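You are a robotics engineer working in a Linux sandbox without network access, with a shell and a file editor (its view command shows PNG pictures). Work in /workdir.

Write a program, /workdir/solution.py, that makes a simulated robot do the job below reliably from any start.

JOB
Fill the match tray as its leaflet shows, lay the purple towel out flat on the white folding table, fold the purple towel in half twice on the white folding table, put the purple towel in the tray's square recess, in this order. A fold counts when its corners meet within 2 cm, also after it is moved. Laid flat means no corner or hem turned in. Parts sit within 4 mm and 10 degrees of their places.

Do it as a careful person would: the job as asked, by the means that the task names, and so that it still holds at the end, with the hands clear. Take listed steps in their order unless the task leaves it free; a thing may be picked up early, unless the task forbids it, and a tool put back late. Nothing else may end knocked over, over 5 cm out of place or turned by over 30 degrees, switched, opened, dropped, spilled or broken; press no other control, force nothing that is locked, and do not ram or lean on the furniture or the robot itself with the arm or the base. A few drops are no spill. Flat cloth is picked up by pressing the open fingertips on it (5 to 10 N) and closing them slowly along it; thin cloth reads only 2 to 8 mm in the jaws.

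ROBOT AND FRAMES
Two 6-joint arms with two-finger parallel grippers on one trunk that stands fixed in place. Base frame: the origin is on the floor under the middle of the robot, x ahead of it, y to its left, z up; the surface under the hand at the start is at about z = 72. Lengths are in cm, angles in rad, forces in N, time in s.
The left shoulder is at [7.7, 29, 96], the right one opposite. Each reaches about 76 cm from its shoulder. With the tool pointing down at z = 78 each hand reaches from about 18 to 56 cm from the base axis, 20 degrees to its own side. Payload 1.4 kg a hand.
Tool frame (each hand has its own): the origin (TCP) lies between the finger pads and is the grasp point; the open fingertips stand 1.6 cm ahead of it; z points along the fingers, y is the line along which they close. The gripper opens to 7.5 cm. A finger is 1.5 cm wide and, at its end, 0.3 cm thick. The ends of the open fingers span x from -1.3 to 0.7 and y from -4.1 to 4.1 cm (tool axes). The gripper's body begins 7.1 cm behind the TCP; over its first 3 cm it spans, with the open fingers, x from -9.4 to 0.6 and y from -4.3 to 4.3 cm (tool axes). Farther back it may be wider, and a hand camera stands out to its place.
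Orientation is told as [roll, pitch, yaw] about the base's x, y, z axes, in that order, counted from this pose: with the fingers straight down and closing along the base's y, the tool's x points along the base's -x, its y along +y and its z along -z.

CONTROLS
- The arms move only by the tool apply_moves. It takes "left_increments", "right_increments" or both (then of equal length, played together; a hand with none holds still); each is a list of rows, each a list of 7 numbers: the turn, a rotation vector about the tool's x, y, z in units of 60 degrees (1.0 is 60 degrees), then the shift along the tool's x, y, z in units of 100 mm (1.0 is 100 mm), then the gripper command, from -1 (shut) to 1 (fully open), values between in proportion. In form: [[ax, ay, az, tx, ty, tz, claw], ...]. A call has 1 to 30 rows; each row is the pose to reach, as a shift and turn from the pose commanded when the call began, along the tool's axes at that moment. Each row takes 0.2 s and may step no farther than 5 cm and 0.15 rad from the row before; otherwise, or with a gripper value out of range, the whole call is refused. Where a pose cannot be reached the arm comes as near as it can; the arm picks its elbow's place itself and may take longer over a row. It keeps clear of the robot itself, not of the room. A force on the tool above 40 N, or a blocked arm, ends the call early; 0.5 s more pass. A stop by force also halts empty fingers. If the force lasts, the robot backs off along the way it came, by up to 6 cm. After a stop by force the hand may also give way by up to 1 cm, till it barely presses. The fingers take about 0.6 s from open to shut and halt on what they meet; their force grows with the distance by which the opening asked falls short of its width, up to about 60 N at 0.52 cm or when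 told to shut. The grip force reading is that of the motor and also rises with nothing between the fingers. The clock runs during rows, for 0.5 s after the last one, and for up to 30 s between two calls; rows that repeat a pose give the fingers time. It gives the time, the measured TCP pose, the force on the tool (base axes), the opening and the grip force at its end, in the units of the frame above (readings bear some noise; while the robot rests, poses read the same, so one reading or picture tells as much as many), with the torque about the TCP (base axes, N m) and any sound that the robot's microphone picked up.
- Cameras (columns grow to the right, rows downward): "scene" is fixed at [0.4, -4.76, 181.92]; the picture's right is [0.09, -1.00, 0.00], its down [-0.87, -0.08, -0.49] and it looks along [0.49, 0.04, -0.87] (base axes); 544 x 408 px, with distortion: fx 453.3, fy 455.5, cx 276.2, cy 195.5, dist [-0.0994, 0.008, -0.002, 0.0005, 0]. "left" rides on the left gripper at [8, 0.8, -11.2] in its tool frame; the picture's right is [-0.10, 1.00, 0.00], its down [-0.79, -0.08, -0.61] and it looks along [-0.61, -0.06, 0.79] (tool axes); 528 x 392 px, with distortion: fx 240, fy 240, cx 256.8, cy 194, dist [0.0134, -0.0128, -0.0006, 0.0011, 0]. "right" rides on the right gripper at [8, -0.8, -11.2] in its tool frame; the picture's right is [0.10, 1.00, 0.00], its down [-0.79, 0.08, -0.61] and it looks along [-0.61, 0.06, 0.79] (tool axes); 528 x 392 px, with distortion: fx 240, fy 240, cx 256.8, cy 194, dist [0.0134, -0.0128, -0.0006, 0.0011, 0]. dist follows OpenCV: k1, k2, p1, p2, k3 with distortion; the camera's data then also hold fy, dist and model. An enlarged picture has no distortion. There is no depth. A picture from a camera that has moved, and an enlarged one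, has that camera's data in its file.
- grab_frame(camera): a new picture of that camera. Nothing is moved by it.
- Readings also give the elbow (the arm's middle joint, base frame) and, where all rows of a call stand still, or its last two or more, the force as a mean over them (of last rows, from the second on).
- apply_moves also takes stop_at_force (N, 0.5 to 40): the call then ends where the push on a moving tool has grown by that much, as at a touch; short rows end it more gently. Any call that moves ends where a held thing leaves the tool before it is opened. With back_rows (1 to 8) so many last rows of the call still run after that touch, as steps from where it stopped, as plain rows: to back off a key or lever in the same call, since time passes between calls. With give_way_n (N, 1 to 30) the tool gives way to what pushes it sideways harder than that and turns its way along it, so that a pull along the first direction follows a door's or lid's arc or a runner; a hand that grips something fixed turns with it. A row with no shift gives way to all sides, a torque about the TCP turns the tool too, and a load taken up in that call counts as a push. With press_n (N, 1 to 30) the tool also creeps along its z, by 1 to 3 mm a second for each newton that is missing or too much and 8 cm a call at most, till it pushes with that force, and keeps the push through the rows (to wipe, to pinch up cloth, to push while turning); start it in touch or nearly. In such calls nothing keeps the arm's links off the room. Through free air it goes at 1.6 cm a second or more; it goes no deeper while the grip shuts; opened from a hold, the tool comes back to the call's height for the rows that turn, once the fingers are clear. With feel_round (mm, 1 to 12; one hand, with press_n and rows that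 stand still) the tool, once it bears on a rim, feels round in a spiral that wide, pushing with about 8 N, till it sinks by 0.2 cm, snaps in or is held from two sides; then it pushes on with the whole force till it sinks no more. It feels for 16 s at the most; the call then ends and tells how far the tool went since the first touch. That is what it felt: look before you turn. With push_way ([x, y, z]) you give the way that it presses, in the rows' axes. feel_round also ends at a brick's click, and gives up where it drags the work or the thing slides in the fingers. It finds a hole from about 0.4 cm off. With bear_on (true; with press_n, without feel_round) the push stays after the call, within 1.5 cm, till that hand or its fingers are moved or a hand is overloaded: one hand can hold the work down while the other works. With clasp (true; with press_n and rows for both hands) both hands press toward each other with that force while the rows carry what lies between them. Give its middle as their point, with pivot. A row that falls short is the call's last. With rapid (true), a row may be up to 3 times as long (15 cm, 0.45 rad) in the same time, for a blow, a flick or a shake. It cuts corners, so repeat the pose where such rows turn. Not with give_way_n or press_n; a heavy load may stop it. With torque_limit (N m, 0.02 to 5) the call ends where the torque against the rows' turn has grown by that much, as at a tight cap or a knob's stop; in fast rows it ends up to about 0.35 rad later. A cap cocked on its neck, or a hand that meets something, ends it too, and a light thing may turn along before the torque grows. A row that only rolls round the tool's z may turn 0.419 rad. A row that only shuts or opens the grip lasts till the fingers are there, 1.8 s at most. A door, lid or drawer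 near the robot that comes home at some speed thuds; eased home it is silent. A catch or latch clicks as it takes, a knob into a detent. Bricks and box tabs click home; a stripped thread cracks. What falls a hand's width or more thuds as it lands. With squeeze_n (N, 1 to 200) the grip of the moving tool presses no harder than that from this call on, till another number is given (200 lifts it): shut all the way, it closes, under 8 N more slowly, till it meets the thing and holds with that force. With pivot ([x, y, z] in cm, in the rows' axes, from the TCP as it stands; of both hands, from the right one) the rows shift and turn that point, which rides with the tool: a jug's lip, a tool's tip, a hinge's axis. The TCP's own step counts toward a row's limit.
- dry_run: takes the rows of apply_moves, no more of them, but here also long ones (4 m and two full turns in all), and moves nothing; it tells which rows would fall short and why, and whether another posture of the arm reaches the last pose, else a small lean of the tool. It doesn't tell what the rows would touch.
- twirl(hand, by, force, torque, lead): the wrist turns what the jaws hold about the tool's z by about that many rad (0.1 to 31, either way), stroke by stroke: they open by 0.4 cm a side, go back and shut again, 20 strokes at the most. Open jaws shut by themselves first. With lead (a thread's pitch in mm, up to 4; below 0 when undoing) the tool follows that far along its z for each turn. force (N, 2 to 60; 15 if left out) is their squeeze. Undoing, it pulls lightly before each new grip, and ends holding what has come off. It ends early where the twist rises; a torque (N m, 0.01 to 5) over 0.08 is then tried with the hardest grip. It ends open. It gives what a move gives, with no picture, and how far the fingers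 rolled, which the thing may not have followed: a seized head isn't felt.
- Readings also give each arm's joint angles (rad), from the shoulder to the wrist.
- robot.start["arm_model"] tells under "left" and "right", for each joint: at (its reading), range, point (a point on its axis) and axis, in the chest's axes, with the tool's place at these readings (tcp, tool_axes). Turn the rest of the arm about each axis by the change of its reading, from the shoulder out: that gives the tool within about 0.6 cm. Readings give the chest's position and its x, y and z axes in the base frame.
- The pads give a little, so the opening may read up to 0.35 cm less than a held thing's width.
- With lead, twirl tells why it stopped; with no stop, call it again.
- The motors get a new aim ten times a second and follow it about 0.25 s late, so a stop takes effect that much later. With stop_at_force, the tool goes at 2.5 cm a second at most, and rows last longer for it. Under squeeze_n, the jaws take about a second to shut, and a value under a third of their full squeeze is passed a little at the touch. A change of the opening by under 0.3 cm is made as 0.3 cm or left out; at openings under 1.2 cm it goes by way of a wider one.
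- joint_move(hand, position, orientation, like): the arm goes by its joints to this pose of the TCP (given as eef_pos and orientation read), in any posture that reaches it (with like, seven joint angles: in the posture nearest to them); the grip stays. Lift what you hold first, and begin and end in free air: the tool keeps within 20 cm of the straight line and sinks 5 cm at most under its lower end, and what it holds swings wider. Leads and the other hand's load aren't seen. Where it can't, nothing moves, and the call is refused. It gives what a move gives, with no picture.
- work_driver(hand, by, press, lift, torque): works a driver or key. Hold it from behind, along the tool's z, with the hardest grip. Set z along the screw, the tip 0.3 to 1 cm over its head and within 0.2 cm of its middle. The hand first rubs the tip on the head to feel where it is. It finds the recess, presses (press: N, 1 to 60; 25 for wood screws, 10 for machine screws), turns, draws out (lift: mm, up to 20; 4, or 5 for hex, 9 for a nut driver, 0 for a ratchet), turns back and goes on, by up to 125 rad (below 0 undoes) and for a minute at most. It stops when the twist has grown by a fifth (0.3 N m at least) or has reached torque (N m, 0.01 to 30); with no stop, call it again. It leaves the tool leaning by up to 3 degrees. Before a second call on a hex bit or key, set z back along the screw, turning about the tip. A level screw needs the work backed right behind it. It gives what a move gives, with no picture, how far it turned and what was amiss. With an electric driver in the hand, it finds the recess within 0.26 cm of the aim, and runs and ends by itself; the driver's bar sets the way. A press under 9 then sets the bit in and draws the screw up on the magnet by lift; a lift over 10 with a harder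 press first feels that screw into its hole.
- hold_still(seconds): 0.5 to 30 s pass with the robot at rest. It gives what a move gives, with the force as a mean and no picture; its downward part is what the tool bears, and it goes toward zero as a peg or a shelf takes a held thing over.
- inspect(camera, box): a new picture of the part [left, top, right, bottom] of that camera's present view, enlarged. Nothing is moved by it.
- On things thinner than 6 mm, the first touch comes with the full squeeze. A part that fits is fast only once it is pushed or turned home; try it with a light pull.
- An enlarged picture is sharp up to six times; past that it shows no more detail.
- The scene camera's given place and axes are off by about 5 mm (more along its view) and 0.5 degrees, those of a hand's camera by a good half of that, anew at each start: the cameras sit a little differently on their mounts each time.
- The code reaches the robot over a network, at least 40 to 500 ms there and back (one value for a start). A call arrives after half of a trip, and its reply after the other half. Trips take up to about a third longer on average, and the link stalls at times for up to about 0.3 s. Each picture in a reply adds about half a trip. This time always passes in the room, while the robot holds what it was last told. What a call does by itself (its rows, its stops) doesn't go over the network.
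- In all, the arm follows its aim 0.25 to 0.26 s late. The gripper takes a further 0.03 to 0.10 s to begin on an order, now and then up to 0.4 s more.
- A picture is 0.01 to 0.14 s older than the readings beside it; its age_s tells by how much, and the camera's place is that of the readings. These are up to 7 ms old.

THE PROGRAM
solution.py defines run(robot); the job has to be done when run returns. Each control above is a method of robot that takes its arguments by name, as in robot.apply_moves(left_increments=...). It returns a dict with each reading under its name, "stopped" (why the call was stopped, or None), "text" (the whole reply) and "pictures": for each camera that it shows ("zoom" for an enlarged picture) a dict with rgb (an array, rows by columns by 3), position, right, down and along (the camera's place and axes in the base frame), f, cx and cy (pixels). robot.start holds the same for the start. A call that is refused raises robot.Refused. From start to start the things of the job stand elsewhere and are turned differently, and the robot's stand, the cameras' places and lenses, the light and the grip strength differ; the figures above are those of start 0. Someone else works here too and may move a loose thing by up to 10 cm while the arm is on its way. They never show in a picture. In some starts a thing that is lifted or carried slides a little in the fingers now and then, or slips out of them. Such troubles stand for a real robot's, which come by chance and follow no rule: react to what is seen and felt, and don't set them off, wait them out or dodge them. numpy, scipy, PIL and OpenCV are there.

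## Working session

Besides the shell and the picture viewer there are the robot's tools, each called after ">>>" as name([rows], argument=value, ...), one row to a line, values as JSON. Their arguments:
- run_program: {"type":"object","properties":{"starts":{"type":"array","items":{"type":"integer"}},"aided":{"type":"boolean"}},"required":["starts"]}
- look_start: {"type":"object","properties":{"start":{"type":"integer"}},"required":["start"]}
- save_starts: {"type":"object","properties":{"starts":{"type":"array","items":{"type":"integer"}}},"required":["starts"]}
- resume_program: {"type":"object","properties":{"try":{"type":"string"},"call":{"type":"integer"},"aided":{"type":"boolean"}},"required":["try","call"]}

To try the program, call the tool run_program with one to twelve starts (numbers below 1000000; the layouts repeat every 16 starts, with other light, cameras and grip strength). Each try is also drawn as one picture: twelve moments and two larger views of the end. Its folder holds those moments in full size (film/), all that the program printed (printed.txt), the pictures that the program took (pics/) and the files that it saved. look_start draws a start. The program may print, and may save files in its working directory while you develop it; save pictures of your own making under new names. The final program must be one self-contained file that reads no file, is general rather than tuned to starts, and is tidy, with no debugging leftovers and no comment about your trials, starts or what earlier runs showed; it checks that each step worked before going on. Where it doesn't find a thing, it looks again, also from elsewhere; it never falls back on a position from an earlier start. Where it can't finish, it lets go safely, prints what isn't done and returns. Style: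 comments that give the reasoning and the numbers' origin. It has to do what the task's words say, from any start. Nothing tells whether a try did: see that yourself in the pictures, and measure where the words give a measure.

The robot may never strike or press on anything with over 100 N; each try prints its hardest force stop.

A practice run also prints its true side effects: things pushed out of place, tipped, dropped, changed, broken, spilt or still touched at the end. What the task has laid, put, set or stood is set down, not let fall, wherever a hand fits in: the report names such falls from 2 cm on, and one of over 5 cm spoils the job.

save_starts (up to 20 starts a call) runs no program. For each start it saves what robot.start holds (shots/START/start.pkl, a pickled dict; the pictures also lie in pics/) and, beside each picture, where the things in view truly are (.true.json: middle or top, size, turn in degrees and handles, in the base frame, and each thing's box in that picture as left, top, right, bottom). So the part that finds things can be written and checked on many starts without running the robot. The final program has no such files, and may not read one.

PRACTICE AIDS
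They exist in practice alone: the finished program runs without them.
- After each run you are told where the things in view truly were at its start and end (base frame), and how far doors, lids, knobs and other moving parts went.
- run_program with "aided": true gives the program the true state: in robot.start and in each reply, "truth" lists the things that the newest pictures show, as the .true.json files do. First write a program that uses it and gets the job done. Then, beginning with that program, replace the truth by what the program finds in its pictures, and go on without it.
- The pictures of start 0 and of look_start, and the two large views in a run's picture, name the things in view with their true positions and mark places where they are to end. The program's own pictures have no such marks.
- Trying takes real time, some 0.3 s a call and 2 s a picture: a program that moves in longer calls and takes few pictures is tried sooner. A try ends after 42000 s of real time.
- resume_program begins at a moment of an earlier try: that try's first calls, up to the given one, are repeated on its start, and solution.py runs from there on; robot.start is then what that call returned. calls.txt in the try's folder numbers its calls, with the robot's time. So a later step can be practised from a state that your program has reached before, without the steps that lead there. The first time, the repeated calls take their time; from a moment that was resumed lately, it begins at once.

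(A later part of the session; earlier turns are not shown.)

```bash
cd /workdir; cat src/60_outline.py src/70_cloth.py
```

```text
# ---------------------------------------------------------------------------------------------- seeing the towel

TOWEL, LAYER = 25.8, 0.55   # the towel's side and thickness, measured in pictures


def cross(a, b):
    return a[..., 0] * b[..., 1] - a[..., 1] * b[..., 0]


def line_through(points):
    """The best line through points in the plane: its middle, its way from first to last, and their scatter about it."""
    middle = points.mean(0)
    _, spread, axes = np.linalg.svd(points - middle, full_matrices=False)
    return middle, axes[0] * np.sign(axes[0] @ (points[-1] - points[0])), spread[1] / math.sqrt(len(points))


def square_about(middle, half, yaw=0.0, count=2):
    """A grid of count by count points that fills a level square."""
    shares = np.linspace(-half, half, count)
    return middle + np.array([(x, y, 0) for x in shares for y in shares]) @ rot([0, 0, yaw]).T


def towel_middle(view):
    """The middle of the largest purple patch in a picture, as a list of one point or of none."""
    chart = Chart((10, -70), (85, 80), 0.5)
    mask = (chart.draw(view, purple(view), TABLE + 1.0) > 0.5).astype(np.uint8)
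    blobs = cv2.findContours(mask, cv2.RETR_EXTERNAL, cv2.CHAIN_APPROX_SIMPLE)[0]
    area, middle = max(map(hull_area, blobs), key=lambda blob: blob[0], default=(0, None))
    return [at(chart.places(middle), TABLE)] if area * chart.cell ** 2 > 25 else []


class Outline:
    """The towel's footprint around middle: points 1 mm apart, counter-clockwise, and which of them are in plain sight."""

    def __init__(self, views, middle, half, layers=1):
        chart, self.ground = Chart(middle - half, middle + half, 0.07), middle[2]
        cloth = unseen = 1.0
        # A place lies under the cloth if its foot and its top look purple in every picture that shows them.
        # That leaves out the cloth's sides, and much of what a heap hides behind itself.
        levels = self.ground + 0.05, self.ground + layers * LAYER
        for view in views:
            tint, hidden = purple(view), cv2.dilate(view.hidden, np.ones((5, 5), np.uint8)).astype(np.float32)
            blind = np.maximum(*(chart.draw(view, hidden, z, 1.0) for z in levels))
            cloth = np.minimum(cloth, np.maximum(blind, np.minimum(*(chart.draw(view, tint, z) for z in levels))))
            unseen = np.minimum(unseen, blind)
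        unseen[[0, -1]] = unseen[:, [0, -1]] = 1
        mask = ((cloth > 0.5) & (unseen < 0.5)).astype(np.uint8)
        contours = cv2.findContours(mask, cv2.RETR_EXTERNAL, cv2.CHAIN_APPROX_NONE)[0]
        contour = max(contours, key=cv2.contourArea, default=np.zeros((1, 1, 2), np.int32))
        rough = gaussian_filter1d(chart.places(contour[:, 0]), 1.0, axis=0, mode='wrap')
        way = np.r_[0, np.linalg.norm(np.diff(rough, axis=0), axis=1).cumsum()]
        self.points = np.array([np.interp(np.arange(0, way[-1] + 0.05, 0.1), way, k) for k in rough.T]).T
        self.seen = sample(cv2.dilate(unseen, np.ones((5, 5), np.uint8)), chart.pixels(self.points)) == 0
        self.area, self.middle = cv2.contourArea(contour) * chart.cell ** 2, at(self.points.mean(0), self.ground)
        tangents = np.roll(self.points, -3, 0) - np.roll(self.points, 3, 0)
        self.normals = tangents[:, ::-1] * [1, -1] / np.maximum(np.linalg.norm(tangents, axis=1, keepdims=True), 1e-6)

    def rim(self, point, outward):
        """How far beyond a point lies the edge that faces outward; None if none is seen within 2.5 cm."""
        offsets = self.points - point[:2]
        beyond = offsets @ outward[:2]
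        near = self.seen & (abs(cross(offsets, outward)) < 0.6) & (abs(beyond) < 2.5) & (self.normals @ outward[:2] > 0.7)
        return float(np.median(beyond[near])) if near.sum() > 3 else None

    def locate(self, point, sides):
        """Finds a corner or a place on a hem again near where it is expected, given which ways its edges face; or None."""
        for back in 3.0, 1.4:
            steps = []
            for side in sides:
                steps.append(self.rim(point - back * (sum(sides) - side), side))
                point = point + (steps[-1] or 0.0) * side
        return None if None in steps else point

    def oblong(self):
        """The corners of the straight-sided figure that the towel makes, counter-clockwise; None if it makes none.

        A corner that is turned in by 2 cm each way leaves the figure's corner 1.4 cm outside the cloth.
        """
        if self.area < 80:
            return None
        box = cv2.boxPoints(cv2.minAreaRect(self.points.astype(np.float32))).astype(float)
        box = box[::int(np.sign(cross(box[1] - box[0], box[2] - box[1])))]
        lines = []
        for a, b in zip(box, np.roll(box, -1, 0)):
            share = (self.points - a) @ (b - a) / norm(b - a) ** 2
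            own = self.seen & (abs(share - 0.5) < 0.42) & (cross(self.normals, unit(b - a)) > 0.7)
            if own.sum() < 3 * norm(b - a):
                return None
            lines.append(line_through(self.points[own]))
        corners = np.array([a + u * cross(b - a, v) / cross(u, v)
                            for (a, u, _), (b, v, _) in zip(lines, lines[1:] + lines[:1])])
        self.missing = np.linalg.norm(self.points[:, None] - corners, axis=-1).min(0).max()
        self.wavy = max(line[2] for line in lines)
        return np.c_[corners, np.full(4, self.ground)] if self.missing < 1.15 and self.wavy < 0.4 else None

    def tips(self):
        """Where the outline comes to a point, as {index: (likeness to one of the towel's corners, place, sides)}.

        Folds make such points too, but theirs are rounded, or are not square.
        """
        points, count, found = self.points, len(self.points), {}
        before, after = (np.roll(points, k, 0) - points for k in (9, -9))
        angle = np.arctan2(cross(after, before), (after * before).sum(1)) % (2 * math.pi)
        for i in np.flatnonzero((angle == minimum_filter1d(angle, 25, mode='wrap')) & (angle < 150 * DEG)):
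            legs = [(i + sign * np.arange(3, 17)) % count for sign in (1, -1)]
            if self.seen[np.r_[i, legs[0][:8], legs[1][:8]]].all():
                (a, u, bent_a), (b, v, bent_b) = (line_through(points[leg]) for leg in legs)
                blunt = norm(a + u * cross(b - a, v) / max(cross(u, v), 0.2) - points[i])
                askew = math.asin(np.clip(u @ v, -1, 1))
                likeness = math.exp(-(askew / (18 * DEG)) ** 2 - (blunt / 0.25) ** 2 - ((bent_a + bent_b) / 0.06) ** 2)
                found[i] = likeness, at(points[i], self.ground), [toward(heading(-u - v) + k * math.pi / 4) for k in (1, -1)]
        return found

    def hem(self, start, sense):
        """For how many points the outline runs straight from one of them, forward (sense 1) or backward (-1)."""
        run = self.points[(start + sense * np.arange(round(10 * TOWEL) + 15)) % len(self.points)] - self.points[start]
        # A hem that lies flat bows by 3 percent at most.
        return next((n - 5 for n in range(30, len(run), 5)
                     if abs(cross(run[:n], unit(run[n]))).max() > 0.3 + 0.002 * n), len(run))


# ----------------------------------------------------------------------------------------------- handling cloth

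# How far inside the rim the inner finger presses, by the number of layers. Bent up into the jaws, each layer of a
# stack falls 0.5 to 0.9 cm short of the one above, so a thick stack needs a deeper bite.
BITE = {1: 2.5, 2: 3.5, 4: 4.3}
BESIDE = 0.6        # the outer finger comes down this far outside the rim
SQUASHED = 0.38     # what one layer reads in the shut jaws
PRESS = 6.5         # N; the task asks for 5 to 10
HOVER = 6.0         # from this height a hand's camera sees 2.5 cm past the place where the fingers will come down


class Mishap(Exception):
    """The cloth was not caught or has slipped, or an arm was stopped while holding it."""


def pad(R):
    """The point, in the tool's axes, where the shut fingertips meet the table."""
    return np.array([0.1 + 0.55 * np.clip(-R[2, 0] / 0.15, -1, 1), 0.0, TIP])


def tip_pose(arm, point, R):
    R = arm.eased(point - R @ pad(R), R)
    return point - R @ pad(R), R


def tip_of(arm):
    p, R, _ = arm.pose
    return p + R @ pad(R)


def has_cloth(arm):
    return arm.opening == 0 and arm.gap > 0.4 * SQUASHED


class Grasp:
    """A place to pinch: a corner or a spot on a hem, with the ways that the edges face there.

    With aside, the fingers take the first of a corner's edges that far from the corner.
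    """

    def __init__(self, point, sides, layers=1, aside=0.0):
        self.point, self.sides, self.layers, self.aside = point, sides, layers, aside
        self.inward = -unit(sides[0] if aside else sum(sides))
        self.yaw = heading(self.inward) + math.pi / 2       # of a hand that closes straight across the rim
        self.wide, self.shut = BITE[layers] + BESIDE, layers * SQUASHED

    def pose(self, R, opening, lift=0.0):
        """The tool's pose with the inner fingertip on the cloth, given the hand's axes with level jaws.

        On a stack the hand rolls, so that the outer fingertip still reaches the table and gets under the last layer.
        """
        sign = np.sign(R[:, 1] @ self.inward) or 1.0
        way, rise = sign * R[:, 1], (self.layers - 1) * 1.1 * LAYER
        rolled = rot(math.asin(rise / max(opening, rise + 1.3)) * np.cross(way, UP)) @ R
        # Jaws that are askew to a corner's diagonal still have to cross it inside the cloth.
        shift = (-self.aside * self.sides[1] if self.aside
                 else 1.7 * (len(self.sides) - 1) * (self.inward - (self.inward @ way) * way))
        inner = self.point + shift + BITE[self.layers] * way + (rise + 0.3 + lift) * UP
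        return inner - rolled @ (pad(R) + [0, sign * opening / 2, 0]), rolled

    def held(self, R):
        """The shut fingertips' place and the tool's axes."""
        p, rolled = self.pose(R, self.shut)
        return p + rolled @ pad(rolled), rolled

    def stances(self, table, arm, yaw, freedom):
        """The hand's axes with which an arm can pinch here, within freedom (degrees) of a yaw: (cost, axes), best first."""
        body, result = gripper_points(arm, self.wide), []
        upper = body[:, 2] < -1.2
        for turn, tilt in itertools.product(range(-freedom, freedom + 1, 10), (-15, -7, 2, 10, 18, 25, 31, 37, 43)):
            R = attitude(yaw + turn * DEG, tilt * DEG)
            poses = [self.pose(R, self.wide), self.pose(R, self.shut), self.pose(R, self.wide, HOVER)]
            slack = min(arm.slack(*pose) for pose in poses)
            if slack > 0.05:
                points = np.concatenate([p + body @ axes.T for p, axes in poses])
                room = min(table.clearance(points, None, False), table.clearance(points[np.tile(upper, 3)]) + 0.5)
                if room > 0.6:
                    result.append((abs(turn) / 25 + abs(tilt - 10) / 25 + 2 * max(0, 0.25 - slack) + max(0, 1.2 - room), R))
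        return sorted(result, key=lambda stance: stance[0])

    def found_by(self, rig, arm):
        """The same grasp, measured again by a hand that is over it; None if that hand doesn't see it there."""
        outline = Outline([rig.look(arm, [self.point], 6.0)], self.point, 7.0, self.layers)
        point = outline.locate(self.point, self.sides)
        return None if point is None else Grasp(point, self.sides, self.layers, self.aside)


def apart(poses, margin):
    """Whether two arms in these poses, {arm: (place, axes)}, keep that far from each other."""
    if len(poses) < 2:
        return True
    clouds = []
    for arm, (p, R) in poses.items():
        joints = skeleton(arm.side, arm.joints(p, R)[0])[0] + arm.shift
        clouds.append(np.r_[np.linspace(joints[1], joints[2], 6), joints[3:4], p + gripper_points(arm, 3.0) @ R.T])
    radii = np.where(np.arange(len(clouds[0])) < 7, 5.0, 0.0)     # the forearm and the wrist are 10 cm thick
    return (cdist(*clouds) - radii - radii[:, None]).min() > margin


def joint_stance(table, grasps, yaws, freedom):
    """The cheapest axes for one or two hands to pinch at once, as (cost, {arm: axes}); or None."""
    options = itertools.product(*(grasp.stances(table, arm, yaws[arm], freedom) for arm, grasp in grasps.items()))
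    for option in sorted(options, key=lambda option: sum(cost for cost, _ in option))[:900]:
        axes = {arm: R for arm, (_, R) in zip(grasps, option)}
        if apart({arm: grasp.pose(axes[arm], grasp.shut) for arm, grasp in grasps.items()}, 3.0):
            return sum(cost for cost, _ in option), axes
    return None


def transfers(table, starts, ends, freedom, leeway, mirrored=False):
    """Ways to pinch the cloth at starts and lay it down at ends, each {arm: Grasp}: (cost, first axes, last axes).

    The hands turn as the cloth does, within leeway (degrees). In a fold, mirrored, it passes under the other finger.
    """
    result = []
    for flips in itertools.product((0, math.pi), repeat=len(starts)):
        first = joint_stance(table, starts, {arm: starts[arm].yaw + flip for arm, flip in zip(starts, flips)}, freedom)
        if first:
            askew = {arm: wrap(hand_yaw(R) - starts[arm].yaw) for arm, R in first[1].items()}
            yaws = {arm: ends[arm].yaw + (math.pi - askew[arm] if mirrored else askew[arm]) for arm in starts}
            last = joint_stance(table, ends, yaws, leeway)
            if last:
                result.append((first[0] + 0.6 * last[0], first[1], last[1]))
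    return sorted(result, key=lambda transfer: transfer[0])


def blend(R0, R1, t):
    return R0 @ rot(t * rotvec(R0.T @ R1))


def follow(rig, curve, rows, start=0.0, end=1.0):
    """Takes the fingertips that hold the cloth along curve(t) -> {arm: (point, axes)}."""
    stops = [curve(start + t * (end - start)) for t in ease(np.arange(1, rows + 1) / rows)]
    paths = {arm: [(*tip_pose(arm, *stop[arm]), 0.0) for stop in stops] for arm in stops[0]}
    if rig.move(paths, touching=True) or not all(map(has_cloth, paths)):
        raise Mishap


def in_step(stops, step):
    """Rows that take several arms to their stops, {arm: (place, axes, opening)}, in the same time."""
    count = max(len(arm.path(stop, step=step)) for arm, stop in stops.items())
    return {arm: arm.path(stop, step=step, rows=count) for arm, stop in stops.items()}


def pinch(rig, grasps, axes):
    """Hovers, looks, presses the open fingertips on the cloth and closes them slowly. Returns the grasps as found.

    The inner finger stays where it is and the outer one sweeps the rim up against it, so the towel isn't dragged.
    """
    rig.park(*(arm for arm in rig.arms.values() if arm not in grasps))
    for arm, grasp in grasps.items():
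        rig.renew(arm)
        if rig.move({arm: rig.over(arm, *grasp.pose(axes[arm], grasp.wide, HOVER), grasp.wide)}):
            raise Mishap
    grasps = {arm: grasp.found_by(rig, arm) for arm, grasp in grasps.items()}
    if None in grasps.values():
        raise Mishap

    def pressing(arm, opening, force):
        return arm.pushing(*grasps[arm].pose(axes[arm], max(opening, grasps[arm].shut)), -force * UP) + (opening,)

    for lift, step in (1.0, 1.6), (0.3, 0.4):
        rig.move(in_step({arm: (*grasp.pose(axes[arm], grasp.wide, lift), grasp.wide) for arm, grasp in grasps.items()},
                         step), touching=True)
    grasp = next(iter(grasps.values()))
    force, last = PRESS + 0.6 * (grasp.layers - 1), max(1.3, grasp.shut + 0.4)
    # The gripper takes steps of 3 mm or more only, and none under 1.2 cm but the last.
    openings = [*np.linspace(grasp.wide, last, int((grasp.wide - last) / 0.33) + 1), 0.0, 0.0, 0.0]
    if rig.move({arm: [pressing(arm, grasp.wide, share * force) for share in (0, 0.35, 0.7, 1, 1)]
                 + [pressing(arm, opening, force) for opening in openings] for arm in grasps}, True, squeeze_n=200):
        raise Mishap
    return grasps


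def release(rig, arms, opening=3.0):
    """Opens the jaws, so that the rim in them unrolls, and lifts the hands off."""
    rig.grip({arm: opening for arm in arms})
    rig.move(in_step({arm: tip_pose(arm, tip_of(arm) + HOVER * UP, arm.pose[1]) + (opening,) for arm in arms}, 1.5))
```

```bash
cd /workdir; cat src/80_towel.py
```

```text
# ------------------------------------------------------------------------------------------ the towel's three steps

HANG = 25.5     # fingertips this high over the table hold the towel by two corners just clear of it
SPAN = 22.9     # between the fingertips when a hem is taut between its two pinched corners
# Where a corner comes to lie when the jaws let go of it at the end of a fold: so far beyond the fingertips, and so
# far out to its side. It is the cloth in the jaws, unrolled, and was measured in pictures.
FIRST_FLOP, SECOND_FLOP = (3.1, 1.3), 4.0
# In the second fold the inner layer takes the shorter way and ends pi * LAYER = 1.7 cm past the outer one. So the
# first fold sets its upper layer this far toward the end that stays, which turns it a little.
SHEAR = 0.5
ASIDE = {2: 3.5, 4: 4.0}    # a stack is pinched this far from its loose corners, so that they can't stray


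class Figure:
    """The towel lying as an oblong, with the axes ahead and left that are nearest to the robot's own."""

    def __init__(self, corners):
        self.middle = corners.mean(0)
        edges = np.roll(corners, -1, 0) - corners
        self.ahead = max((unit(k * (edges[i] - edges[i + 2])) for i in (0, 1) for k in (1, -1)), key=lambda way: way[0])
        self.left = np.cross(UP, self.ahead)
        self.corners = {(i, j): corners[(corners @ (i * self.ahead + j * self.left)).argmax()]
                        for i in (1, -1) for j in (1, -1)}
        self.depths = [norm(self.corners[1, j] - self.corners[-1, j]) for j in (1, -1)]
        self.widths = [norm(self.corners[i, 1] - self.corners[i, -1]) for i in (1, -1)]

    @staticmethod
    def upright(middle, half, yaw):
        return Figure(square_about(middle, half, yaw)[[0, 2, 3, 1]])

    def grasp(self, i, j, layers=1):
        """The far (i = 1) or near (-1), left (j = 1) or right (-1) corner; a stack is taken by the side edge there."""
        return Grasp(self.corners[i, j], [j * self.left, i * self.ahead], layers, ASIDE.get(layers, 0.0))

    def shows(self, folds):
        """Whether its size is that of the towel after so many folds. A fold that is 2 cm off adds 1 cm to the half."""
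        whole, half = (TOWEL - 1.4, TOWEL + 2.0), (TOWEL / 2 - 1.3, TOWEL / 2 + 1.6)
        return all(low < size < high for sizes, (low, high) in
                   ((self.depths, half if folds else whole), (self.widths, half if folds == 2 else whole)) for size in sizes)


class Towel:
    """The work on the towel. folds tells how far it has got: None, 0 (laid flat), 1 or 2."""

    def __init__(self, table):
        self.table, self.rig = table, table.rig
        self.hands = dict(zip(self.rig.arms.values(), (1, -1)))     # each arm's own side
        self.middle, self.folds, self.tried = table.tray.point(10, 30, TABLE), None, []
        self.site = self.find_site()

    def find_site(self):
        """The place for the flat towel: on bare table, clear of the shelf, each corner in easy reach of its arm."""
        table, rig = self.table, self.rig
        area = table.tray.point(0, 44, TABLE)
        views = list(itertools.islice(table.views_of(area, 42), 1))
        rig.park(*self.hands, clear=square_about(area, 16))
        chart, room = bare_table(rig.look(), *views, towel_too=True)

        def cost(site):
            points = square_about(at(site, TABLE), TOWEL / 2, site[2], 9)
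            reach = max(norm(points[i, :2] - SHOULDER[side][:2]) for i, side in ((80, 'left'), (72, 'right')))
            return (3 * max(0, 2.5 - sample(room, chart.pixels(points)).min()) + 0.3 * max(0, reach - 54)
                    + 2 * max(0, reach - 61) + max(0, 26.5 - points[:, 0].min()) + 3 * abs(site[2])
                    + max(0, table.first_tray.local(points)[:, 0].max() + 5 - LEAFLET))

        x, y, yaw = min(itertools.product(range(36, 48), range(-10, 36), np.arange(-40, 41, 8) * DEG), key=cost)
        return Figure.upright(np.array([x, y, TABLE]), TOWEL / 2, yaw)

    def see(self):
        """The towel's outline, from the first camera that shows all of it well, or else from all of them together."""
        table, rig, layers = self.table, self.rig, 2 ** (self.folds or 0)
        rig.park(*self.hands, clear=square_about(self.middle, 16))
        found = towel_middle(rig.look())
        for arm in self.hands:
            found = found or search_with_hand(rig, arm, towel_middle)
        if not found:
            raise Trouble('the towel was not found')
        views = []
        for view in itertools.chain([rig.look(None, square_about(found[0], 17), 2.0)], table.views_of(found[0], 40, 20)):
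            view.hidden = table.covered(view, table.parts)
            views.append(view)
            outline = Outline([view], found[0], 28, layers)
            steep = unit(view.c - found[0])[2] > 0.85
            if outline.seen.all() and outline.area > 80 and (steep or outline.oblong() is not None):
                break
        else:
            outline = Outline(views, found[0], 28, layers)
        self.middle = outline.middle
        return outline

    # ---- laying it flat

    def holds_for(self, outline):
        """Pairs of grasps by which the towel may open out, and last single ones, the most promising first.

        Best are two corners with a straight hem between them, then a corner and the other end of what shows of its
        hem. Either leaves the two trailing corners free for the next round. What was held last time comes later.
        """
        tips = outline.tips()
        grasps = {i: Grasp(place, sides) for i, (_, place, sides) in tips.items()}
        count, options = len(outline.points), []
        for i, (likeness, *_) in tips.items():
            options.append((0.05 * likeness, [grasps[i]]))
            for j in tips:
                between = grasps[j].point - grasps[i].point
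                if i < j and 12 < norm(between) < TOWEL + 1.5:
                    # Neighbouring corners have the cloth to one side of them; a hold across the middle leaves it doubled.
                    aside = min(1.0, abs(cross(unit(between), outline.middle - grasps[i].point)) / 4)
                    options.append((0.6 * (likeness + 0.1) * (tips[j][0] + 0.1) * aside ** 2, [grasps[i], grasps[j]]))
            for sense in 1, -1:
                run = outline.hem(i, sense)
                end = min(tips, key=lambda j: abs(sense * (j - i) % count - run))
                if run > 220 and abs(sense * (end - i) % count - run) < 25:
                    options.append((1.5 * math.sqrt((likeness + 0.05) * (tips[end][0] + 0.05)), [grasps[i], grasps[end]]))
                if run > 100:
                    spot = (i + sense * (run - 20)) % count
                    hem = Grasp(at(outline.points[spot], TABLE), [at(outline.normals[spot], 0)])
                    options.append((likeness * run / 350, [grasps[i], hem]))

        def promise(option):
            return option[0] * 0.6 ** sum(norm(grasp.point - old) < 4 for grasp in option[1] for old in self.tried)

        return [option[1] for option in sorted(options, key=promise, reverse=True)]

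    def plan_spread(self, hold):
        """How the hands can take the towel by these grasps and lay it on the site, never turning it over; or None.

        Returns (cost, grasps, their first axes, the grasps at the end, their last axes, the way of the laying).
        """
        site, options = self.site, []
        for arms in itertools.permutations(self.hands, len(hold)):
            starts = {arm: hold[arms.index(arm)] for arm in self.hands if arm in arms}
            left, right = (list(starts.values())[i].point for i in (0, -1))
            # Cloth on the robot's side of the hands is laid down outward, the hands ending at the far edge.
            i = -1 if cross(left - right, self.middle - right) < 0 else 1
            ends = {arm: site.grasp(i, self.hands[arm]) for arm in starts}
            # The hands may get no farther apart than they are. One that holds a hem takes all of the shortfall.
            on_hem = [arm for arm, grasp in starts.items() if len(grasp.sides) == 1]
            span = math.dist(*(grasp.point + BITE[1] * grasp.inward for grasp in (hold[0], hold[-1])))
            shortfall = max(0.0, SPAN + 1.6 * len(on_hem) - span) / len(on_hem or ends) * (len(ends) - 1)
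            for arm in on_hem or ends:
                ends[arm] = Grasp(ends[arm].point - shortfall * self.hands[arm] * site.left, ends[arm].sides[len(on_hem):])
            for cost, first, last in transfers(self.table, starts, ends, 50, 90):
                curve = self.raising({arm: starts[arm].held(R) for arm, R in first.items()},
                                     {arm: ends[arm].held(R) for arm, R in last.items()}, i * site.ahead)
                stops = [{arm: tip_pose(arm, *stop) for arm, stop in curve(t).items()} for t in np.linspace(0.15, 1, 7)]
                if all(apart(poses, 1.3) and all(arm.slack(*pose) > -0.02 for arm, pose in poses.items()) for poses in stops):
                    options.append((cost, starts, first, ends, last, i * site.ahead))
                    break
        return min(options, key=lambda option: option[0], default=None)

    @staticmethod
    def raising(starts, ends, way):
        """The curve from the pinches up to where the towel hangs, ready to be laid down along way to the ends."""
        (middle, across), (goal, onward) = (
            (np.mean(points, 0), (points[0] - points[-1]) * [1, 1, 0])
            for points in ([point for point, _ in stops.values()] for stops in (starts, ends)))
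        # The laying is 31 cm long, so that it drags the towel's trailing edge straight; the shelf may cut it short.
        goal = goal - min(31.0, (goal[0] - 20.5) / max(way[0], 0.1)) * way
        turn = wrap(heading(onward) - heading(across))

        def curve(t):
            centre = at(middle + t * t * (goal - middle), middle[2] + (TABLE + HANG - middle[2]) * t * (2 - t))
            return {arm: (centre + sign * (0.5 - 0.02 * t) * rot([0, 0, t * t * turn]) @ across,
                          blend(starts[arm][1], ends[arm][1], t)) for arm, sign in zip(starts, (1, -1))}

        return curve

    def spread(self, outline):
        """One round of laying flat: pinch, lift, pull taut, and lay the towel down, dragging it after the hands."""
        rig = self.rig
        plan = next(filter(None, map(self.plan_spread, self.holds_for(outline))), None)
        if plan is None:
            raise Trouble('no place on the towel could be reached')
        _, starts, first, ends, last, way = plan
        self.tried += [grasp.point for grasp in starts.values()]
        pinch(rig, starts, first)
        ends = {arm: ends[arm].held(R) for arm, R in last.items()}
        curve = self.raising({arm: (tip_of(arm), arm.pose[1]) for arm in starts}, ends, way)
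        follow(rig, curve, 4, 0.0, 0.08)
        self.tried = []
        follow(rig, curve, 18, 0.08)
        top, goal = (np.mean([point for point, _ in stops.values()], 0) for stops in (curve(1.0), ends))

        def hands(centre, span):
            return {arm: (centre + self.hands[arm] * span / 2 * self.site.left, R) for arm, (_, R) in ends.items()}

        span = asked = math.dist(*(tip_of(list(ends)[i]) for i in (0, -1)))
        # The arms are springs: once the cloth is taut they lag, and 8 mm of that is a pull of 2 to 4 N.
        while len(ends) == 2 and asked - span < 0.8 and asked < TOWEL + 2:
            asked += 1.3
            follow(rig, lambda t: hands(top, span + t * (asked - span)), 3)
            span = math.dist(*map(tip_of, ends))
        # The trailing edge first brushes the table, which flips a curled corner back before it can be caught under.
        follow(rig, lambda t: hands(at(top + min(1.0, t / 0.9) * (goal - top),
                                       TABLE + np.interp(t, (0, 0.3, 0.86, 1), (HANG, HANG - 5, 1.3, 0.6))), span), 26)
        self.tried, self.middle = [tip_of(arm) for arm in ends], self.site.middle
        release(rig, ends)

    # ---- folding it

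    def fold(self, figure):
        """Folds the far half onto the near one with both hands, or then the left half onto the right one with one hand.

        Returns False if the arms can't do that where the towel lies.
        """
        rig, ahead, left = self.rig, figure.ahead, figure.left
        if self.folds == 0:
            starts, targets = ({arm: figure.grasp(i, j) for arm, j in self.hands.items()} for i in (1, -1))
            aims = {arm: (FIRST_FLOP[0] + (1 - j) * SHEAR) * ahead - (j * FIRST_FLOP[1] + SHEAR) * left + 1.0 * UP
                    for arm, j in self.hands.items()}
        else:
            arm = rig.arms['left']
            starts, targets = {arm: figure.grasp(-1, 1, 2)}, {arm: figure.grasp(-1, -1, 2)}
            aims = {arm: ASIDE[2] * ahead + SECOND_FLOP * left + 1.8 * UP}
        ends = {arm: copy.copy(target) for arm, target in targets.items()}
        for arm, end in ends.items():
            end.point = end.point + 1.3 * (self.folds == 0) * ahead + end.layers * LAYER * UP
        ways = transfers(self.table, starts, ends, 20, 60 if self.folds == 0 else 20, mirrored=True)
        if not ways:
            return False
        _, first, last = ways[0]
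        found = pinch(rig, starts, first)
        for arm, target in targets.items():
            target.point = target.point + found[arm].point - starts[arm].point
        held = {arm: (tip_of(arm), arm.pose[1], ends[arm].held(last[arm])[1]) for arm in starts}

        def arc(t):
            """Half an ellipse, a little lower than a circle about the crease so that the lower half isn't pulled."""
            share, stops = (1 - math.cos(math.pi * t)) / 2, {}
            for arm, (start, R0, R1) in held.items():
                way = targets[arm].point + aims[arm] - start
                stops[arm] = start + share * way + 0.425 * norm(way) * math.sin(math.pi * t) * UP, blend(R0, R1, share)
            return stops

        follow(rig, arc, 4, 0.0, 0.1)
        follow(rig, arc, 16, 0.1, 0.8)
        targets.update({arm: target.found_by(rig, arm) or target for arm, target in targets.items()})
        follow(rig, arc, 8, 0.8)
        release(rig, held)
        self.folds += 1
        return True

    # ---- putting it in the tray

    def stow(self, figure):
        """Clamps all four layers beside their loose corners, and lays the packet in the recess, dragging it straight."""
        table, rig, arm = self.table, self.rig, self.rig.arms['right']
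        pose = table.lookout(arm, table.tray.point(0, 0), 34)
        if pose:
            rig.go(arm, *pose, OPEN)
            table.update_tray(arm)
        tray, start, options = table.tray, figure.grasp(-1, -1, 4), []
        turn = rot([0, 0, wrap(tray.yaw - heading(figure.ahead), math.pi / 2)])
        # The recess leaves 3 cm all round the packet. Some of that is given up to keep the hand off the shelf.
        for shift in 0.0, 0.8, 1.5, 2.0:
            end = Grasp(tray.point(RECESS_U + shift, -0.5, TRAY_FLOOR) + turn @ (start.point - figure.middle),
                        [turn @ side for side in start.sides], 4, start.aside)
            options += [(cost + 0.3 * shift, first[arm], last[arm], end)
                        for cost, first, last in transfers(table, {arm: start}, {arm: end}, 10, 10)]
        if not options:
            raise Trouble('the recess is out of reach')
        _, first, last, end = min(options, key=lambda option: option[0])
        pinch(rig, {arm: start}, {arm: first})
        origin, R0 = tip_of(arm), arm.pose[1]
        goal, R1 = end.held(last)
        # The packet hangs 10 cm below the fingertips, and has to pass over the balls.
        top = at(goal + 12 * end.inward, TABLE + 19)

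        def crossing(t):
            return {arm: (at(origin + t * t * (top - origin), origin[2] + (top[2] - origin[2]) * min(1.0, 2 * t)),
                          blend(R0, R1, t * t))}

        follow(rig, crossing, 5, 0.0, 0.1)
        follow(rig, crossing, 22, 0.1)
        follow(rig, lambda t: {arm: (at(goal + np.interp(t, (0, 0.25, 0.9), (12, 12, 0)) * end.inward,
                                        np.interp(t, (0, 0.25, 0.85, 1), (top[2], goal[2] + 9.5, goal[2] + 0.8, goal[2]))),
                                     R1)}, 24)
        # The pinch in reverse: the upper finger holds the stack while the lower one slides out from under it.
        rig.move({arm: [(*end.pose(last, opening, 0.1), opening) for opening in np.arange(end.shut + 0.5, end.wide + 0.6, 0.4)]},
                 touching=True)
        rig.move({arm: arm.path(end.pose(last, end.wide + 0.5, HOVER), step=1.5)})
        self.middle = tray.point(RECESS_U, 0, TRAY_FLOOR)

    def stowed(self):
        """Whether a hand's picture shows the packet inside the recess, no larger than it should be."""
        for view in self.table.views_of(self.middle, 30, 13):
            outline = Outline([self.table.measure_tray(view) or view], self.middle, 16, 4)
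            if outline.area > 100 and outline.seen.mean() > 0.9:
                inside = self.table.tray.local(np.c_[outline.points, np.zeros(len(outline.points))])[:, :2] - (RECESS_U, 0)
                sizes = cv2.minAreaRect(outline.points.astype(np.float32))[1]
                return (abs(inside) < np.add(RECESS_HALF, 0.3)).all() and max(sizes) < TOWEL / 2 + 3
        return False

    def put_down(self):
        """After a mishap: empty hands lift off, and what is still held is lowered onto the site and let go."""
        rig = self.rig
        holding = [arm for arm in self.hands if has_cloth(arm)]
        high = [arm for arm in holding if tip_of(arm)[2] > TABLE + 6]
        for arm in self.hands:
            if arm not in high and tip_of(arm)[2] < TABLE + 6:
                release(rig, [arm], max(3.0, arm.gap + 2))
        if high:
            rig.park(*(arm for arm in self.hands if arm not in high))
            step = self.site.middle - np.mean([tip_of(arm) for arm in high], 0)
            for share, z in (0.5, tip_of(high[0])[2]), (1.0, TABLE + 2.5):
                rig.move(in_step({arm: tip_pose(arm, at(tip_of(arm) + step / 2, z), arm.pose[1]) + (0.0,) for arm in high}, 2.0))
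            release(rig, high, max(3.0, high[0].gap + 2))

    def work(self):
        """Looks, and does the next step that the towel's shape allows. A shape that is wrong is laid flat anew."""
        for _ in range(16):
            outline = self.see()
            corners = outline.oblong()
            figure = None if corners is None else Figure(corners)
            self.folds = next((folds for folds in (self.folds or 0, 0) if figure and figure.shows(folds)), None)
            try:
                if self.folds == 2:
                    self.stow(figure)
                    if self.stowed():
                        return
                elif self.folds is None or not self.fold(figure):
                    self.folds = None
                    self.spread(outline)
            except Mishap:
                self.put_down()
        raise Trouble('the towel would not ' + ('lie flat' if self.folds is None else 'stay folded'))
```

```bash
cd /workdir; cat src/30_tray.py
```

```text
# -------------------------------------------------------------------------------------------------- edge fitting

def search_edges(view, outline, reach, contrast):
    """Looks for a model's edges in a picture, up to reach (cm) across each of them.

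    outline holds points, their tangents and the directions that lead out of the thing. contrast(inner, outer, deep)
    rates a step between two colours, given the pixels a little farther inside as well. Returns which points were
    found, their pixels and the edges' normals in the picture.
    """
    points, tangents, outward = outline
    pixels = view.project(points)
    normals = (view.project(points + 0.02 * tangents) - pixels)[:, ::-1] * [1, -1]
    normals *= np.sign(((view.project(points + 0.02 * outward) - pixels) * normals).sum(1, keepdims=True))
    normals /= np.maximum(np.linalg.norm(normals, axis=1, keepdims=True), 1e-9)
    span = max(reach * view.scale(points.mean(0)), 2.5)
    steps = np.linspace(-span, span, 2 * min(int(span * 3), 40) + 1)
    line = pixels[:, None] + normals[:, None] * steps[None, :, None]
    half = normals[:, None] * max(0.8, span / 30)
    strength = contrast(sample(view.smooth, line - half), sample(view.smooth, line + half), line - 3 * half)
    strength *= view.shows(line) & (sample(view.hidden, line) == 0)
    best = np.clip(strength.argmax(1), 1, len(steps) - 2)
    a, b, c = (strength[np.arange(len(points)), best + k] for k in (-1, 0, 1))
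    found = (b > 0.04) & (b >= np.maximum(a, c)) & (np.minimum(a, c) > 0) & (sample(view.hidden, pixels) == 0)
    shift = steps[best] + (steps[1] - steps[0]) * (c - a) / (2 * np.maximum(2 * b - a - c, 1e-6))
    return found, pixels + normals * shift[:, None], normals


def fit_edges(model, guess, spread, reaches, contrast):
    """Fits model(x) -> (view, outline) to the picture's edges; spread tells how far x may be from its guess.

    Returns x, and the share of the outline's points in sight that lie on an edge.
    """
    x = guess = np.array(guess, float)
    for reach in reaches:
        view, outline = model(x)
        found, pixels, normals = search_edges(view, outline, reach, contrast)
        scale = view.scale(outline[0].mean(0))
        grain = max(0.5, 0.015 * scale)     # how well one edge point is known, in pixels

        def misfit(x):
            view, outline = model(x)
            return np.r_[((view.project(outline[0]) - pixels) * normals).sum(1)[found] / grain, (x - guess) / spread]

        def loss(z):
            # Edge points that are far off are outliers and lose their weight; the guess keeps its pull.
            k = np.r_[np.full(found.sum(), max(1.0, reach * scale / 6 / grain) ** 2), np.full(len(x), 1e6)]
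            return np.array([k * np.log1p(z / k), 1 / (1 + z / k), np.zeros(len(z))])

        result = least_squares(misfit, x, loss=loss, x_scale=spread, max_nfev=12)
        x = result.x
    view, outline = model(x)
    pixels = view.project(outline[0])
    in_sight = (view.shows(pixels) & (sample(view.hidden, pixels) == 0)).sum()
    return x, (abs(result.fun[:-len(x)]) < 2.5).sum() / max(in_sight, min(0.3 * len(pixels), 36))


def ring(centre, radius, count):
    """The outline of a level circle."""
    outward = np.array([toward(2 * math.pi * (i + 0.5) / count) for i in range(count)])
    return np.array([centre + radius * outward, np.cross(UP, outward), outward])


def oblong(centre, half, step, yaw=0.0):
    """The outline of a level rectangle, without its very corners."""
    sides = []
    for i in range(4):
        out, along = toward(yaw + i * math.pi / 2), toward(yaw + (i + 1) * math.pi / 2)
        length = half[1 - i % 2]
        shares = np.linspace(-1, 1, max(4, round(2 * length / step))) * (length - min(0.4, 0.25 * length))
        sides += [[centre + half[i % 2] * out + share * along, along, out] for share in shares]
    return np.array(sides).transpose(1, 0, 2)


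# ----------------------------------------------------------------------------------------------------- the tray
# In the tray's own axes u runs along it toward the pockets and v to the left. The measures were taken from enlarged
# pictures. Each hole is (u, v, radius or half width, square or not), named after what the leaflet puts in it.

TRAY_HALF, TRAY_TOP, TRAY_FLOOR = (16.8, 10.6), TABLE + 1.8, TABLE + 0.4
RECESS_U, RECESS_HALF = -6.5, (9.5, 9.8)
HOLES = {'white ball': (6.8, 7.0, 2.2, False), 'red ball': (6.8, 0.0, 2.2, False),
         'yellow ball': (6.8, -7.0, 2.2, False), 'blue chalk': (13.8, 8.5, 1.3, True),
         'green chalk': (13.8, 4.1, 1.3, True), 'timer': (13.8, -0.2, 1.3, False), 'pick': (13.8, -4.1, 0.9, False),
         'shaper': (13.8, -8.3, 1.5, False)}


def tray_outline():
    """All edges of the tray's top in its own axes, and which of them are the outer ones."""
    inner = [oblong(at((RECESS_U, 0), TRAY_TOP), RECESS_HALF, 0.7)]
    for u, v, size, square in HOLES.values():
        centre = at((u, v), TRAY_TOP)
        inner.append(oblong(centre, (size, size), 0.4) if square else ring(centre, size, 24))
    inner = np.concatenate(inner, 1) * np.array([1, 1, -1])[:, None, None]
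    edges = np.concatenate([inner, oblong(at((0, 0), TRAY_TOP), TRAY_HALF, 0.7)], 1)
    return edges, np.arange(edges.shape[1]) >= inner.shape[1]


def woodiness(view):
    return view.tint(24, 13, 0.33, 0.16)


def purple(view):
    return view.tint(282, 30, 0.17, 0.1)


class Tray:
    EDGES, OUTER = tray_outline()

    def __init__(self, x, y, yaw):
        self.centre, self.yaw, self.axes = np.array([x, y, 0.0]), yaw, rot([0, 0, yaw])

    def point(self, u, v, z=TRAY_TOP):
        return self.centre + self.axes @ [u, v, z]

    def local(self, points):
        return (np.asarray(points) - self.centre) @ self.axes

    def corners(self):
        return np.array([self.point(i * TRAY_HALF[0], j * TRAY_HALF[1]) for i in (-1, 1) for j in (-1, 1)])

    @staticmethod
    def spot(view, near=None):
        """The tray's rough pose, by laying its pattern of wood and felt over the picture at every turn; or None."""
        cell = 0.5
        chart = Chart(near.centre - 38, near.centre + 38, cell) if near else Chart((-10, -90), (110, 90), cell)
        seen = 1 - view.hidden.astype(np.float32)
        layers = [chart.draw(view, seen * layer, TRAY_TOP) for layer in (
            woodiness(view), view.tint(131, 24, 0.2, 0.1), ramp(view.hsv[..., 2], 0.5, 0.6) * (view.hsv[..., 1] < 0.15))]
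        grid = Chart((-22, -22), (22.01, 22.01), cell).xy

        def match(yaw):
            u, v = np.moveaxis(grid @ rot([0, 0, yaw])[:2, :2], -1, 0)
            outside = np.maximum(abs(u) - TRAY_HALF[0], abs(v) - TRAY_HALF[1])
            felt = (abs(u - RECESS_U) < RECESS_HALF[0]) & (abs(v) < RECESS_HALF[1])
            for hole in HOLES.values():
                felt |= np.hypot(u - hole[0], v - hole[1]) < hole[2]
            body, rim = outside < 0, (outside > 0) & (outside < 2)
            wood = body & ~felt
            patterns = wood - 0.5 * felt - 0.5 * rim, 1.0 * felt - wood - 0.5 * rim, 0.3 * rim - body
            brown, green, white = (cv2.filter2D(layer, -1, np.float32(pattern) * cell ** 2, borderType=cv2.BORDER_CONSTANT)
                                   for layer, pattern in zip(layers, patterns))
            # Green alone may be a shirt, so it counts only as far as there is wood with it.
            _, best, _, pixel = cv2.minMaxLoc(brown + np.minimum(green, 3 * brown) + white)
            return best, *chart.places(pixel), yaw

        best = max(map(match, near.yaw + np.arange(-5, 6) * 8 * DEG if near else np.arange(45) * 8 * DEG))
        best = max(map(match, best[3] + np.arange(-3, 4) * 1.5 * DEG))
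        return Tray(*best[1:]) if best[0] > 150 else None      # the whole tray has 712 cm2

    def fit(self, view, turn, shift, reaches):
        """The view with its camera moved so that the tray, where it is taken to be, meets its edges in the picture.

        turn and shift tell how far the camera may be off. Also returns how much of the outline fits.
        """
        edges = self.EDGES @ self.axes.T
        edges[0] += self.centre
        # Where the tray's outer wall shows, its top edge is wood against wood.
        used = ~(self.OUTER & (((view.c - edges[0]) * edges[2]).sum(1) > -1))
        edges, outer, wood = edges[:, used], self.OUTER[used, None], view.tint(18, 26, 0.13, 0.1)    # glare pales it

        def contrast(inner, beyond, deep):
            # Wood is redder than felt and shadow, and far less blue than the table.
            return np.where(outer, (beyond - inner)[..., 2], (inner - beyond)[..., 0]) * (sample(wood, deep) > 0.5)

        change, quality = fit_edges(lambda x: (view.moved(x), edges), np.zeros(6), np.repeat([turn, shift], 3),
                                    reaches, contrast)
        return view.moved(change), quality

    def as_seen(self, view, fitted):
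        """Where the tray is if the camera is at view's place, given the view fitted to this tray."""
        turn = view.R @ fitted.R.T
        middle = view.c + turn @ (self.point(0, 0) - fitted.c)
        return Tray(middle[0], middle[1], heading(turn @ self.axes[:, 0]))


# -------------------------------------------------------------------------------------------------- calibration

APEX = np.array([0.68, 0.13, 1.53])     # the point of a fingertip that stands out in its hand's picture (y past the pad)
WIDE = (1.3, 0.9, 0.5, 0.3, 0.15)       # search reaches (cm) after a rough guess


def vantage(arm, target, yaw, tilt, distance, off_axis=17 * DEG):
    """The tool pose that shows a point from that far away; by default where the fingers leave the picture free."""
    R = attitude(yaw, tilt)
    return target - R @ (distance * np.array([-math.sin(off_axis), 0, math.cos(off_axis)]) + arm.eye), R


def bare_table(*views, towel_too=False):
    """A chart of the table, and on it how far (cm) each place is from anything that is not plain, white table.

    With towel_too, the towel and its shadow count as table.
    """
    chart, bare = Chart((10, -70), (75, 80), 0.5), False
    for view in views:
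        white = (view.hsv[..., 2] > 0.55) & (view.hsv[..., 1] < 0.2) & (view.hidden == 0)
        bare |= chart.draw(view, white.astype(np.float32), TABLE) > 0.6
        if towel_too:
            bare |= cv2.dilate(chart.draw(view, purple(view), TABLE), np.ones((7, 7), np.uint8)) > 0.5
    return chart, cv2.distanceTransform(np.pad(bare, 1).astype(np.uint8), cv2.DIST_L2, 5)[1:-1, 1:-1] * chart.cell


def fingertips(rig, arm):
    """Where the two open fingertips are in their hand's picture; None unless both stand against something plain."""
    p, R, _ = arm.pose
    apexes = [APEX * [1, sign, 1] + [0, sign * arm.gap / 2, 0] for sign in (-1, 1)]
    view = arm.camera(np.zeros(3), np.eye(3), rig.look(arm, [p + R @ apex for apex in apexes], 1.6))
    value, pixels = view.hsv[..., 2], []
    grid = np.stack(np.meshgrid(*map(np.arange, view.size)), -1)
    for apex in apexes:
        expected, scale = view.project(apex), view.scale(apex)
        ahead = unit(view.project(apex + [0.05, 0, 0.1]) - expected)
        near = np.linalg.norm(grid - expected, axis=-1) < 1.4 * scale
        dark, bright = np.percentile(value[near], [4, 60])
        finger = (near & (value < (dark + bright) / 2)).astype(np.uint8)
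        contours = cv2.findContours(finger, cv2.RETR_EXTERNAL, cv2.CHAIN_APPROX_NONE)[0]
        if bright - dark < 0.2 or not contours:
            return None
        contour = max(contours, key=cv2.contourArea)[:, 0].astype(float)
        reach = contour @ ahead
        tip = contour[reach > reach.max() - 0.06 * scale].mean(0)
        tip += ahead * (reach.max() + 0.5 - tip @ ahead)
        # A true tip is a wedge of about 100 degrees with nothing else dark around it.
        around = np.linalg.norm(grid - tip, axis=-1) < 0.5 * scale
        if norm(tip - expected) > 1.1 * scale or not 0.23 < finger[around].mean() < 0.34:
            return None
        pixels.append(tip)
    # A shift of the camera moves both tips alike.
    apart = np.diff(pixels - view.project(apexes), axis=0)[0] / view.scale(apexes[0])
    return (view, np.array(apexes), np.array(pixels)) if abs(apart[0]) < 0.55 and abs(apart[1]) < 0.2 else None


def measure_fingertips(rig, arm, chart, room):
    """Holds the open fingers over the barest stretches of table until their tips have been measured."""
    options = []
    for turn, reach, tilt in itertools.product(range(-70, 71, 10), range(34, 66, 4), (0, 20)):
        target = at(SHOULDER[arm.side] + reach * toward(turn * DEG), TABLE)
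        p, R = vantage(arm, target, turn * DEG, tilt * DEG, 29 + tilt / 2, 30 * DEG)
        if arm.slack(p, R) > 0.1 and p[0] > 27:
            behind = [target + k * (8 + tilt / 8) * R[:, 1] for k in (-1, 1)]
            options.append((min(sample(room, chart.pixels(behind)).min(), 8) - 0.02 * reach, p, R))
    options.sort(key=lambda option: -option[0])
    for _, p, R in options[:12:3]:
        rig.go(arm, p, R, OPEN)
        tips = fingertips(rig, arm)
        if tips:
            return tips
    return None


def tray_postures(rig, arm, tray):
    """Safe tool poses that show the tray, near ones first, and as unlike each other as may be."""
    target = tray.point(2, 0)
    radial = heading(target - SHOULDER[arm.side])
    poses = []
    for distance in 29, 36, 44, 52, 60:
        for turn, tilt in itertools.product((0, -25, 25, -55, 55), (0, 12, 24, 36, 45)):
            p, R = vantage(arm, target, radial + turn * DEG, tilt * DEG, distance)
            if (85 < p[2] < 99 and arm.slack(p, R) > 0.12 and (p + R @ arm.eye)[2] > 93 and p[0] > 24
                    and tray.local(p)[0] < 12):
                poses.append((p, R))
        if len(poses) >= 10:
            break
    postures = np.array([arm.joints(*pose)[0] * [2, 2, 2, 1, 1, 0.6] for pose in poses])
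    order = [0] if poses else []
    while len(order) < min(len(poses), 7):
        order.append(int(np.linalg.norm(postures[:, None] - postures[order], axis=-1).min(1).argmax()))
    return [poses[i] for i in order]


def calibrate(rig):
    """Finds the joints' offsets, the three cameras' true places and the tray, all from pictures of the tray.

    The readings are off by up to 6 degrees, but nearly all of that is one constant for each joint.
    """
    left, right = rig.arms.values()
    tray = Tray.spot(rig.look())
    rig.park(left, right, clear=tray and tray.corners())
    overview = rig.look()
    tray = (Tray.spot(overview) or tray or search_with_hand(rig, right, Tray.spot)
            or search_with_hand(rig, left, Tray.spot))
    if tray is None:
        raise Trouble('the tray was not found')
    scene = rig.look(None, tray.corners(), 4.0)
    fitted, scene_quality = tray.fit(scene, 0.01, 0.7, WIDE)
    if scene_quality > 0.4:
        tray = tray.as_seen(scene, fitted)
    tips, sights = {}, []
    for arm in left, right:
        tips[arm] = measure_fingertips(rig, arm, *bare_table(overview))
        count = 0
        for p, R in tray_postures(rig, arm, tray):
            rig.go(arm, p, R)
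            view = rig.look(arm, tray.corners(), 4.0)
            rough = Tray.spot(view, tray)
            if rough:
                fitted, quality = rough.fit(view, 0.08, 2.0, WIDE)
                if quality > 0.5:
                    sights.append((arm, arm.read, rough.local(fitted.c), rough.axes.T @ fitted.R))
                    count += 1
            if count == 3:
                break
        if count < 2:
            raise Trouble(f'the {arm.side} camera could not measure the tray')
    tray = adjust(rig, tray, sights, tips)
    fitted, quality = tray.fit(scene, 0.01, 0.7, WIDE)
    if quality > 0.4:
        rig.scene.c, rig.scene.R = fitted.c, fitted.R
    return tray


def adjust(rig, tray, sights, tips):
    """Solves for the tray's pose and, for each arm, its joint offsets, its camera's place and the TCP's error."""
    arms = list(rig.arms.values())
    first = np.array([*tray.centre[:2], tray.yaw] + [0.0] * 30)
    # How far each may be off, as the task describes them: degrees at the wrist, yet only millimetres at the TCP.
    spread = np.array([0.9, 0.9, 0.009] + 2 * ([0.01] + [0.02] * 2 + [0.035] * 3 + [0.3] * 3 + [0.005] * 3 + [0.25] * 3))

    def unpack(x):
        copies = {arm: copy.copy(arm) for arm in arms}
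        for (arm, other), own in zip(copies.items(), x[3:].reshape(2, 15)):
            other.offset, other.eye, other.eye_axes = own[:6], arm.eye + own[6:9], rot(own[9:12]) @ arm.eye_axes
            other.shift = own[12:] + forward(arm.side, arm.first_read)[0] - forward(arm.side, arm.first_read + own[:6])[0]
        return Tray(*x[:3]), copies

    def misfit(x):
        tray, copies = unpack(x)
        errors = []
        for arm, read, place, axes in sights:
            p, R = copies[arm].pose_at(read)
            eye, eye_axes = p + R @ copies[arm].eye, R @ copies[arm].eye_axes
            sight = (TRAY_TOP * UP - place) @ axes
            # The joints' play leaves 1.2 mm and 0.25 degrees unexplained; a far, slanting view tells less.
            far = max(1.0, (norm(sight) / 30) ** 2)
            errors += [(eye + eye_axes @ sight - tray.point(0, 0)) / (0.12 + 0.002 * norm(sight) * far),
                       rotvec(tray.axes @ axes @ eye_axes.T) / (0.0045 * far)]
        for arm in arms:
            if tips[arm]:
                view, apexes, pixels = tips[arm]
                view = copies[arm].camera(np.zeros(3), np.eye(3), view)
                errors.append((view.project(apexes) - pixels).ravel() / view.scale(apexes[0]) / 0.015)
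        errors = np.concatenate(errors)
        return np.r_[(x - first) / spread, errors / (1 + (errors / 3) ** 2) ** 0.25]     # outliers count for less

    tray, copies = unpack(least_squares(misfit, first, x_scale=spread).x)
    for arm, other in copies.items():
        arm.offset, arm.shift, arm.eye, arm.eye_axes = other.offset, other.shift, other.eye, other.eye_axes
    return tray


def search_with_hand(rig, arm, find):
    """Sweeps a hand's camera over the table until find(view) gives something."""
    result = None
    for turn in 0, 35, 70:
        yaw = (turn - 10) * DEG * (-1 if arm.side == 'left' else 1)
        rig.go(arm, at(SHOULDER[arm.side] + 38 * toward(yaw), 97.0), attitude(yaw, 15 * DEG))
        result = find(rig.look(arm))
        if result:
            break
    return result
```

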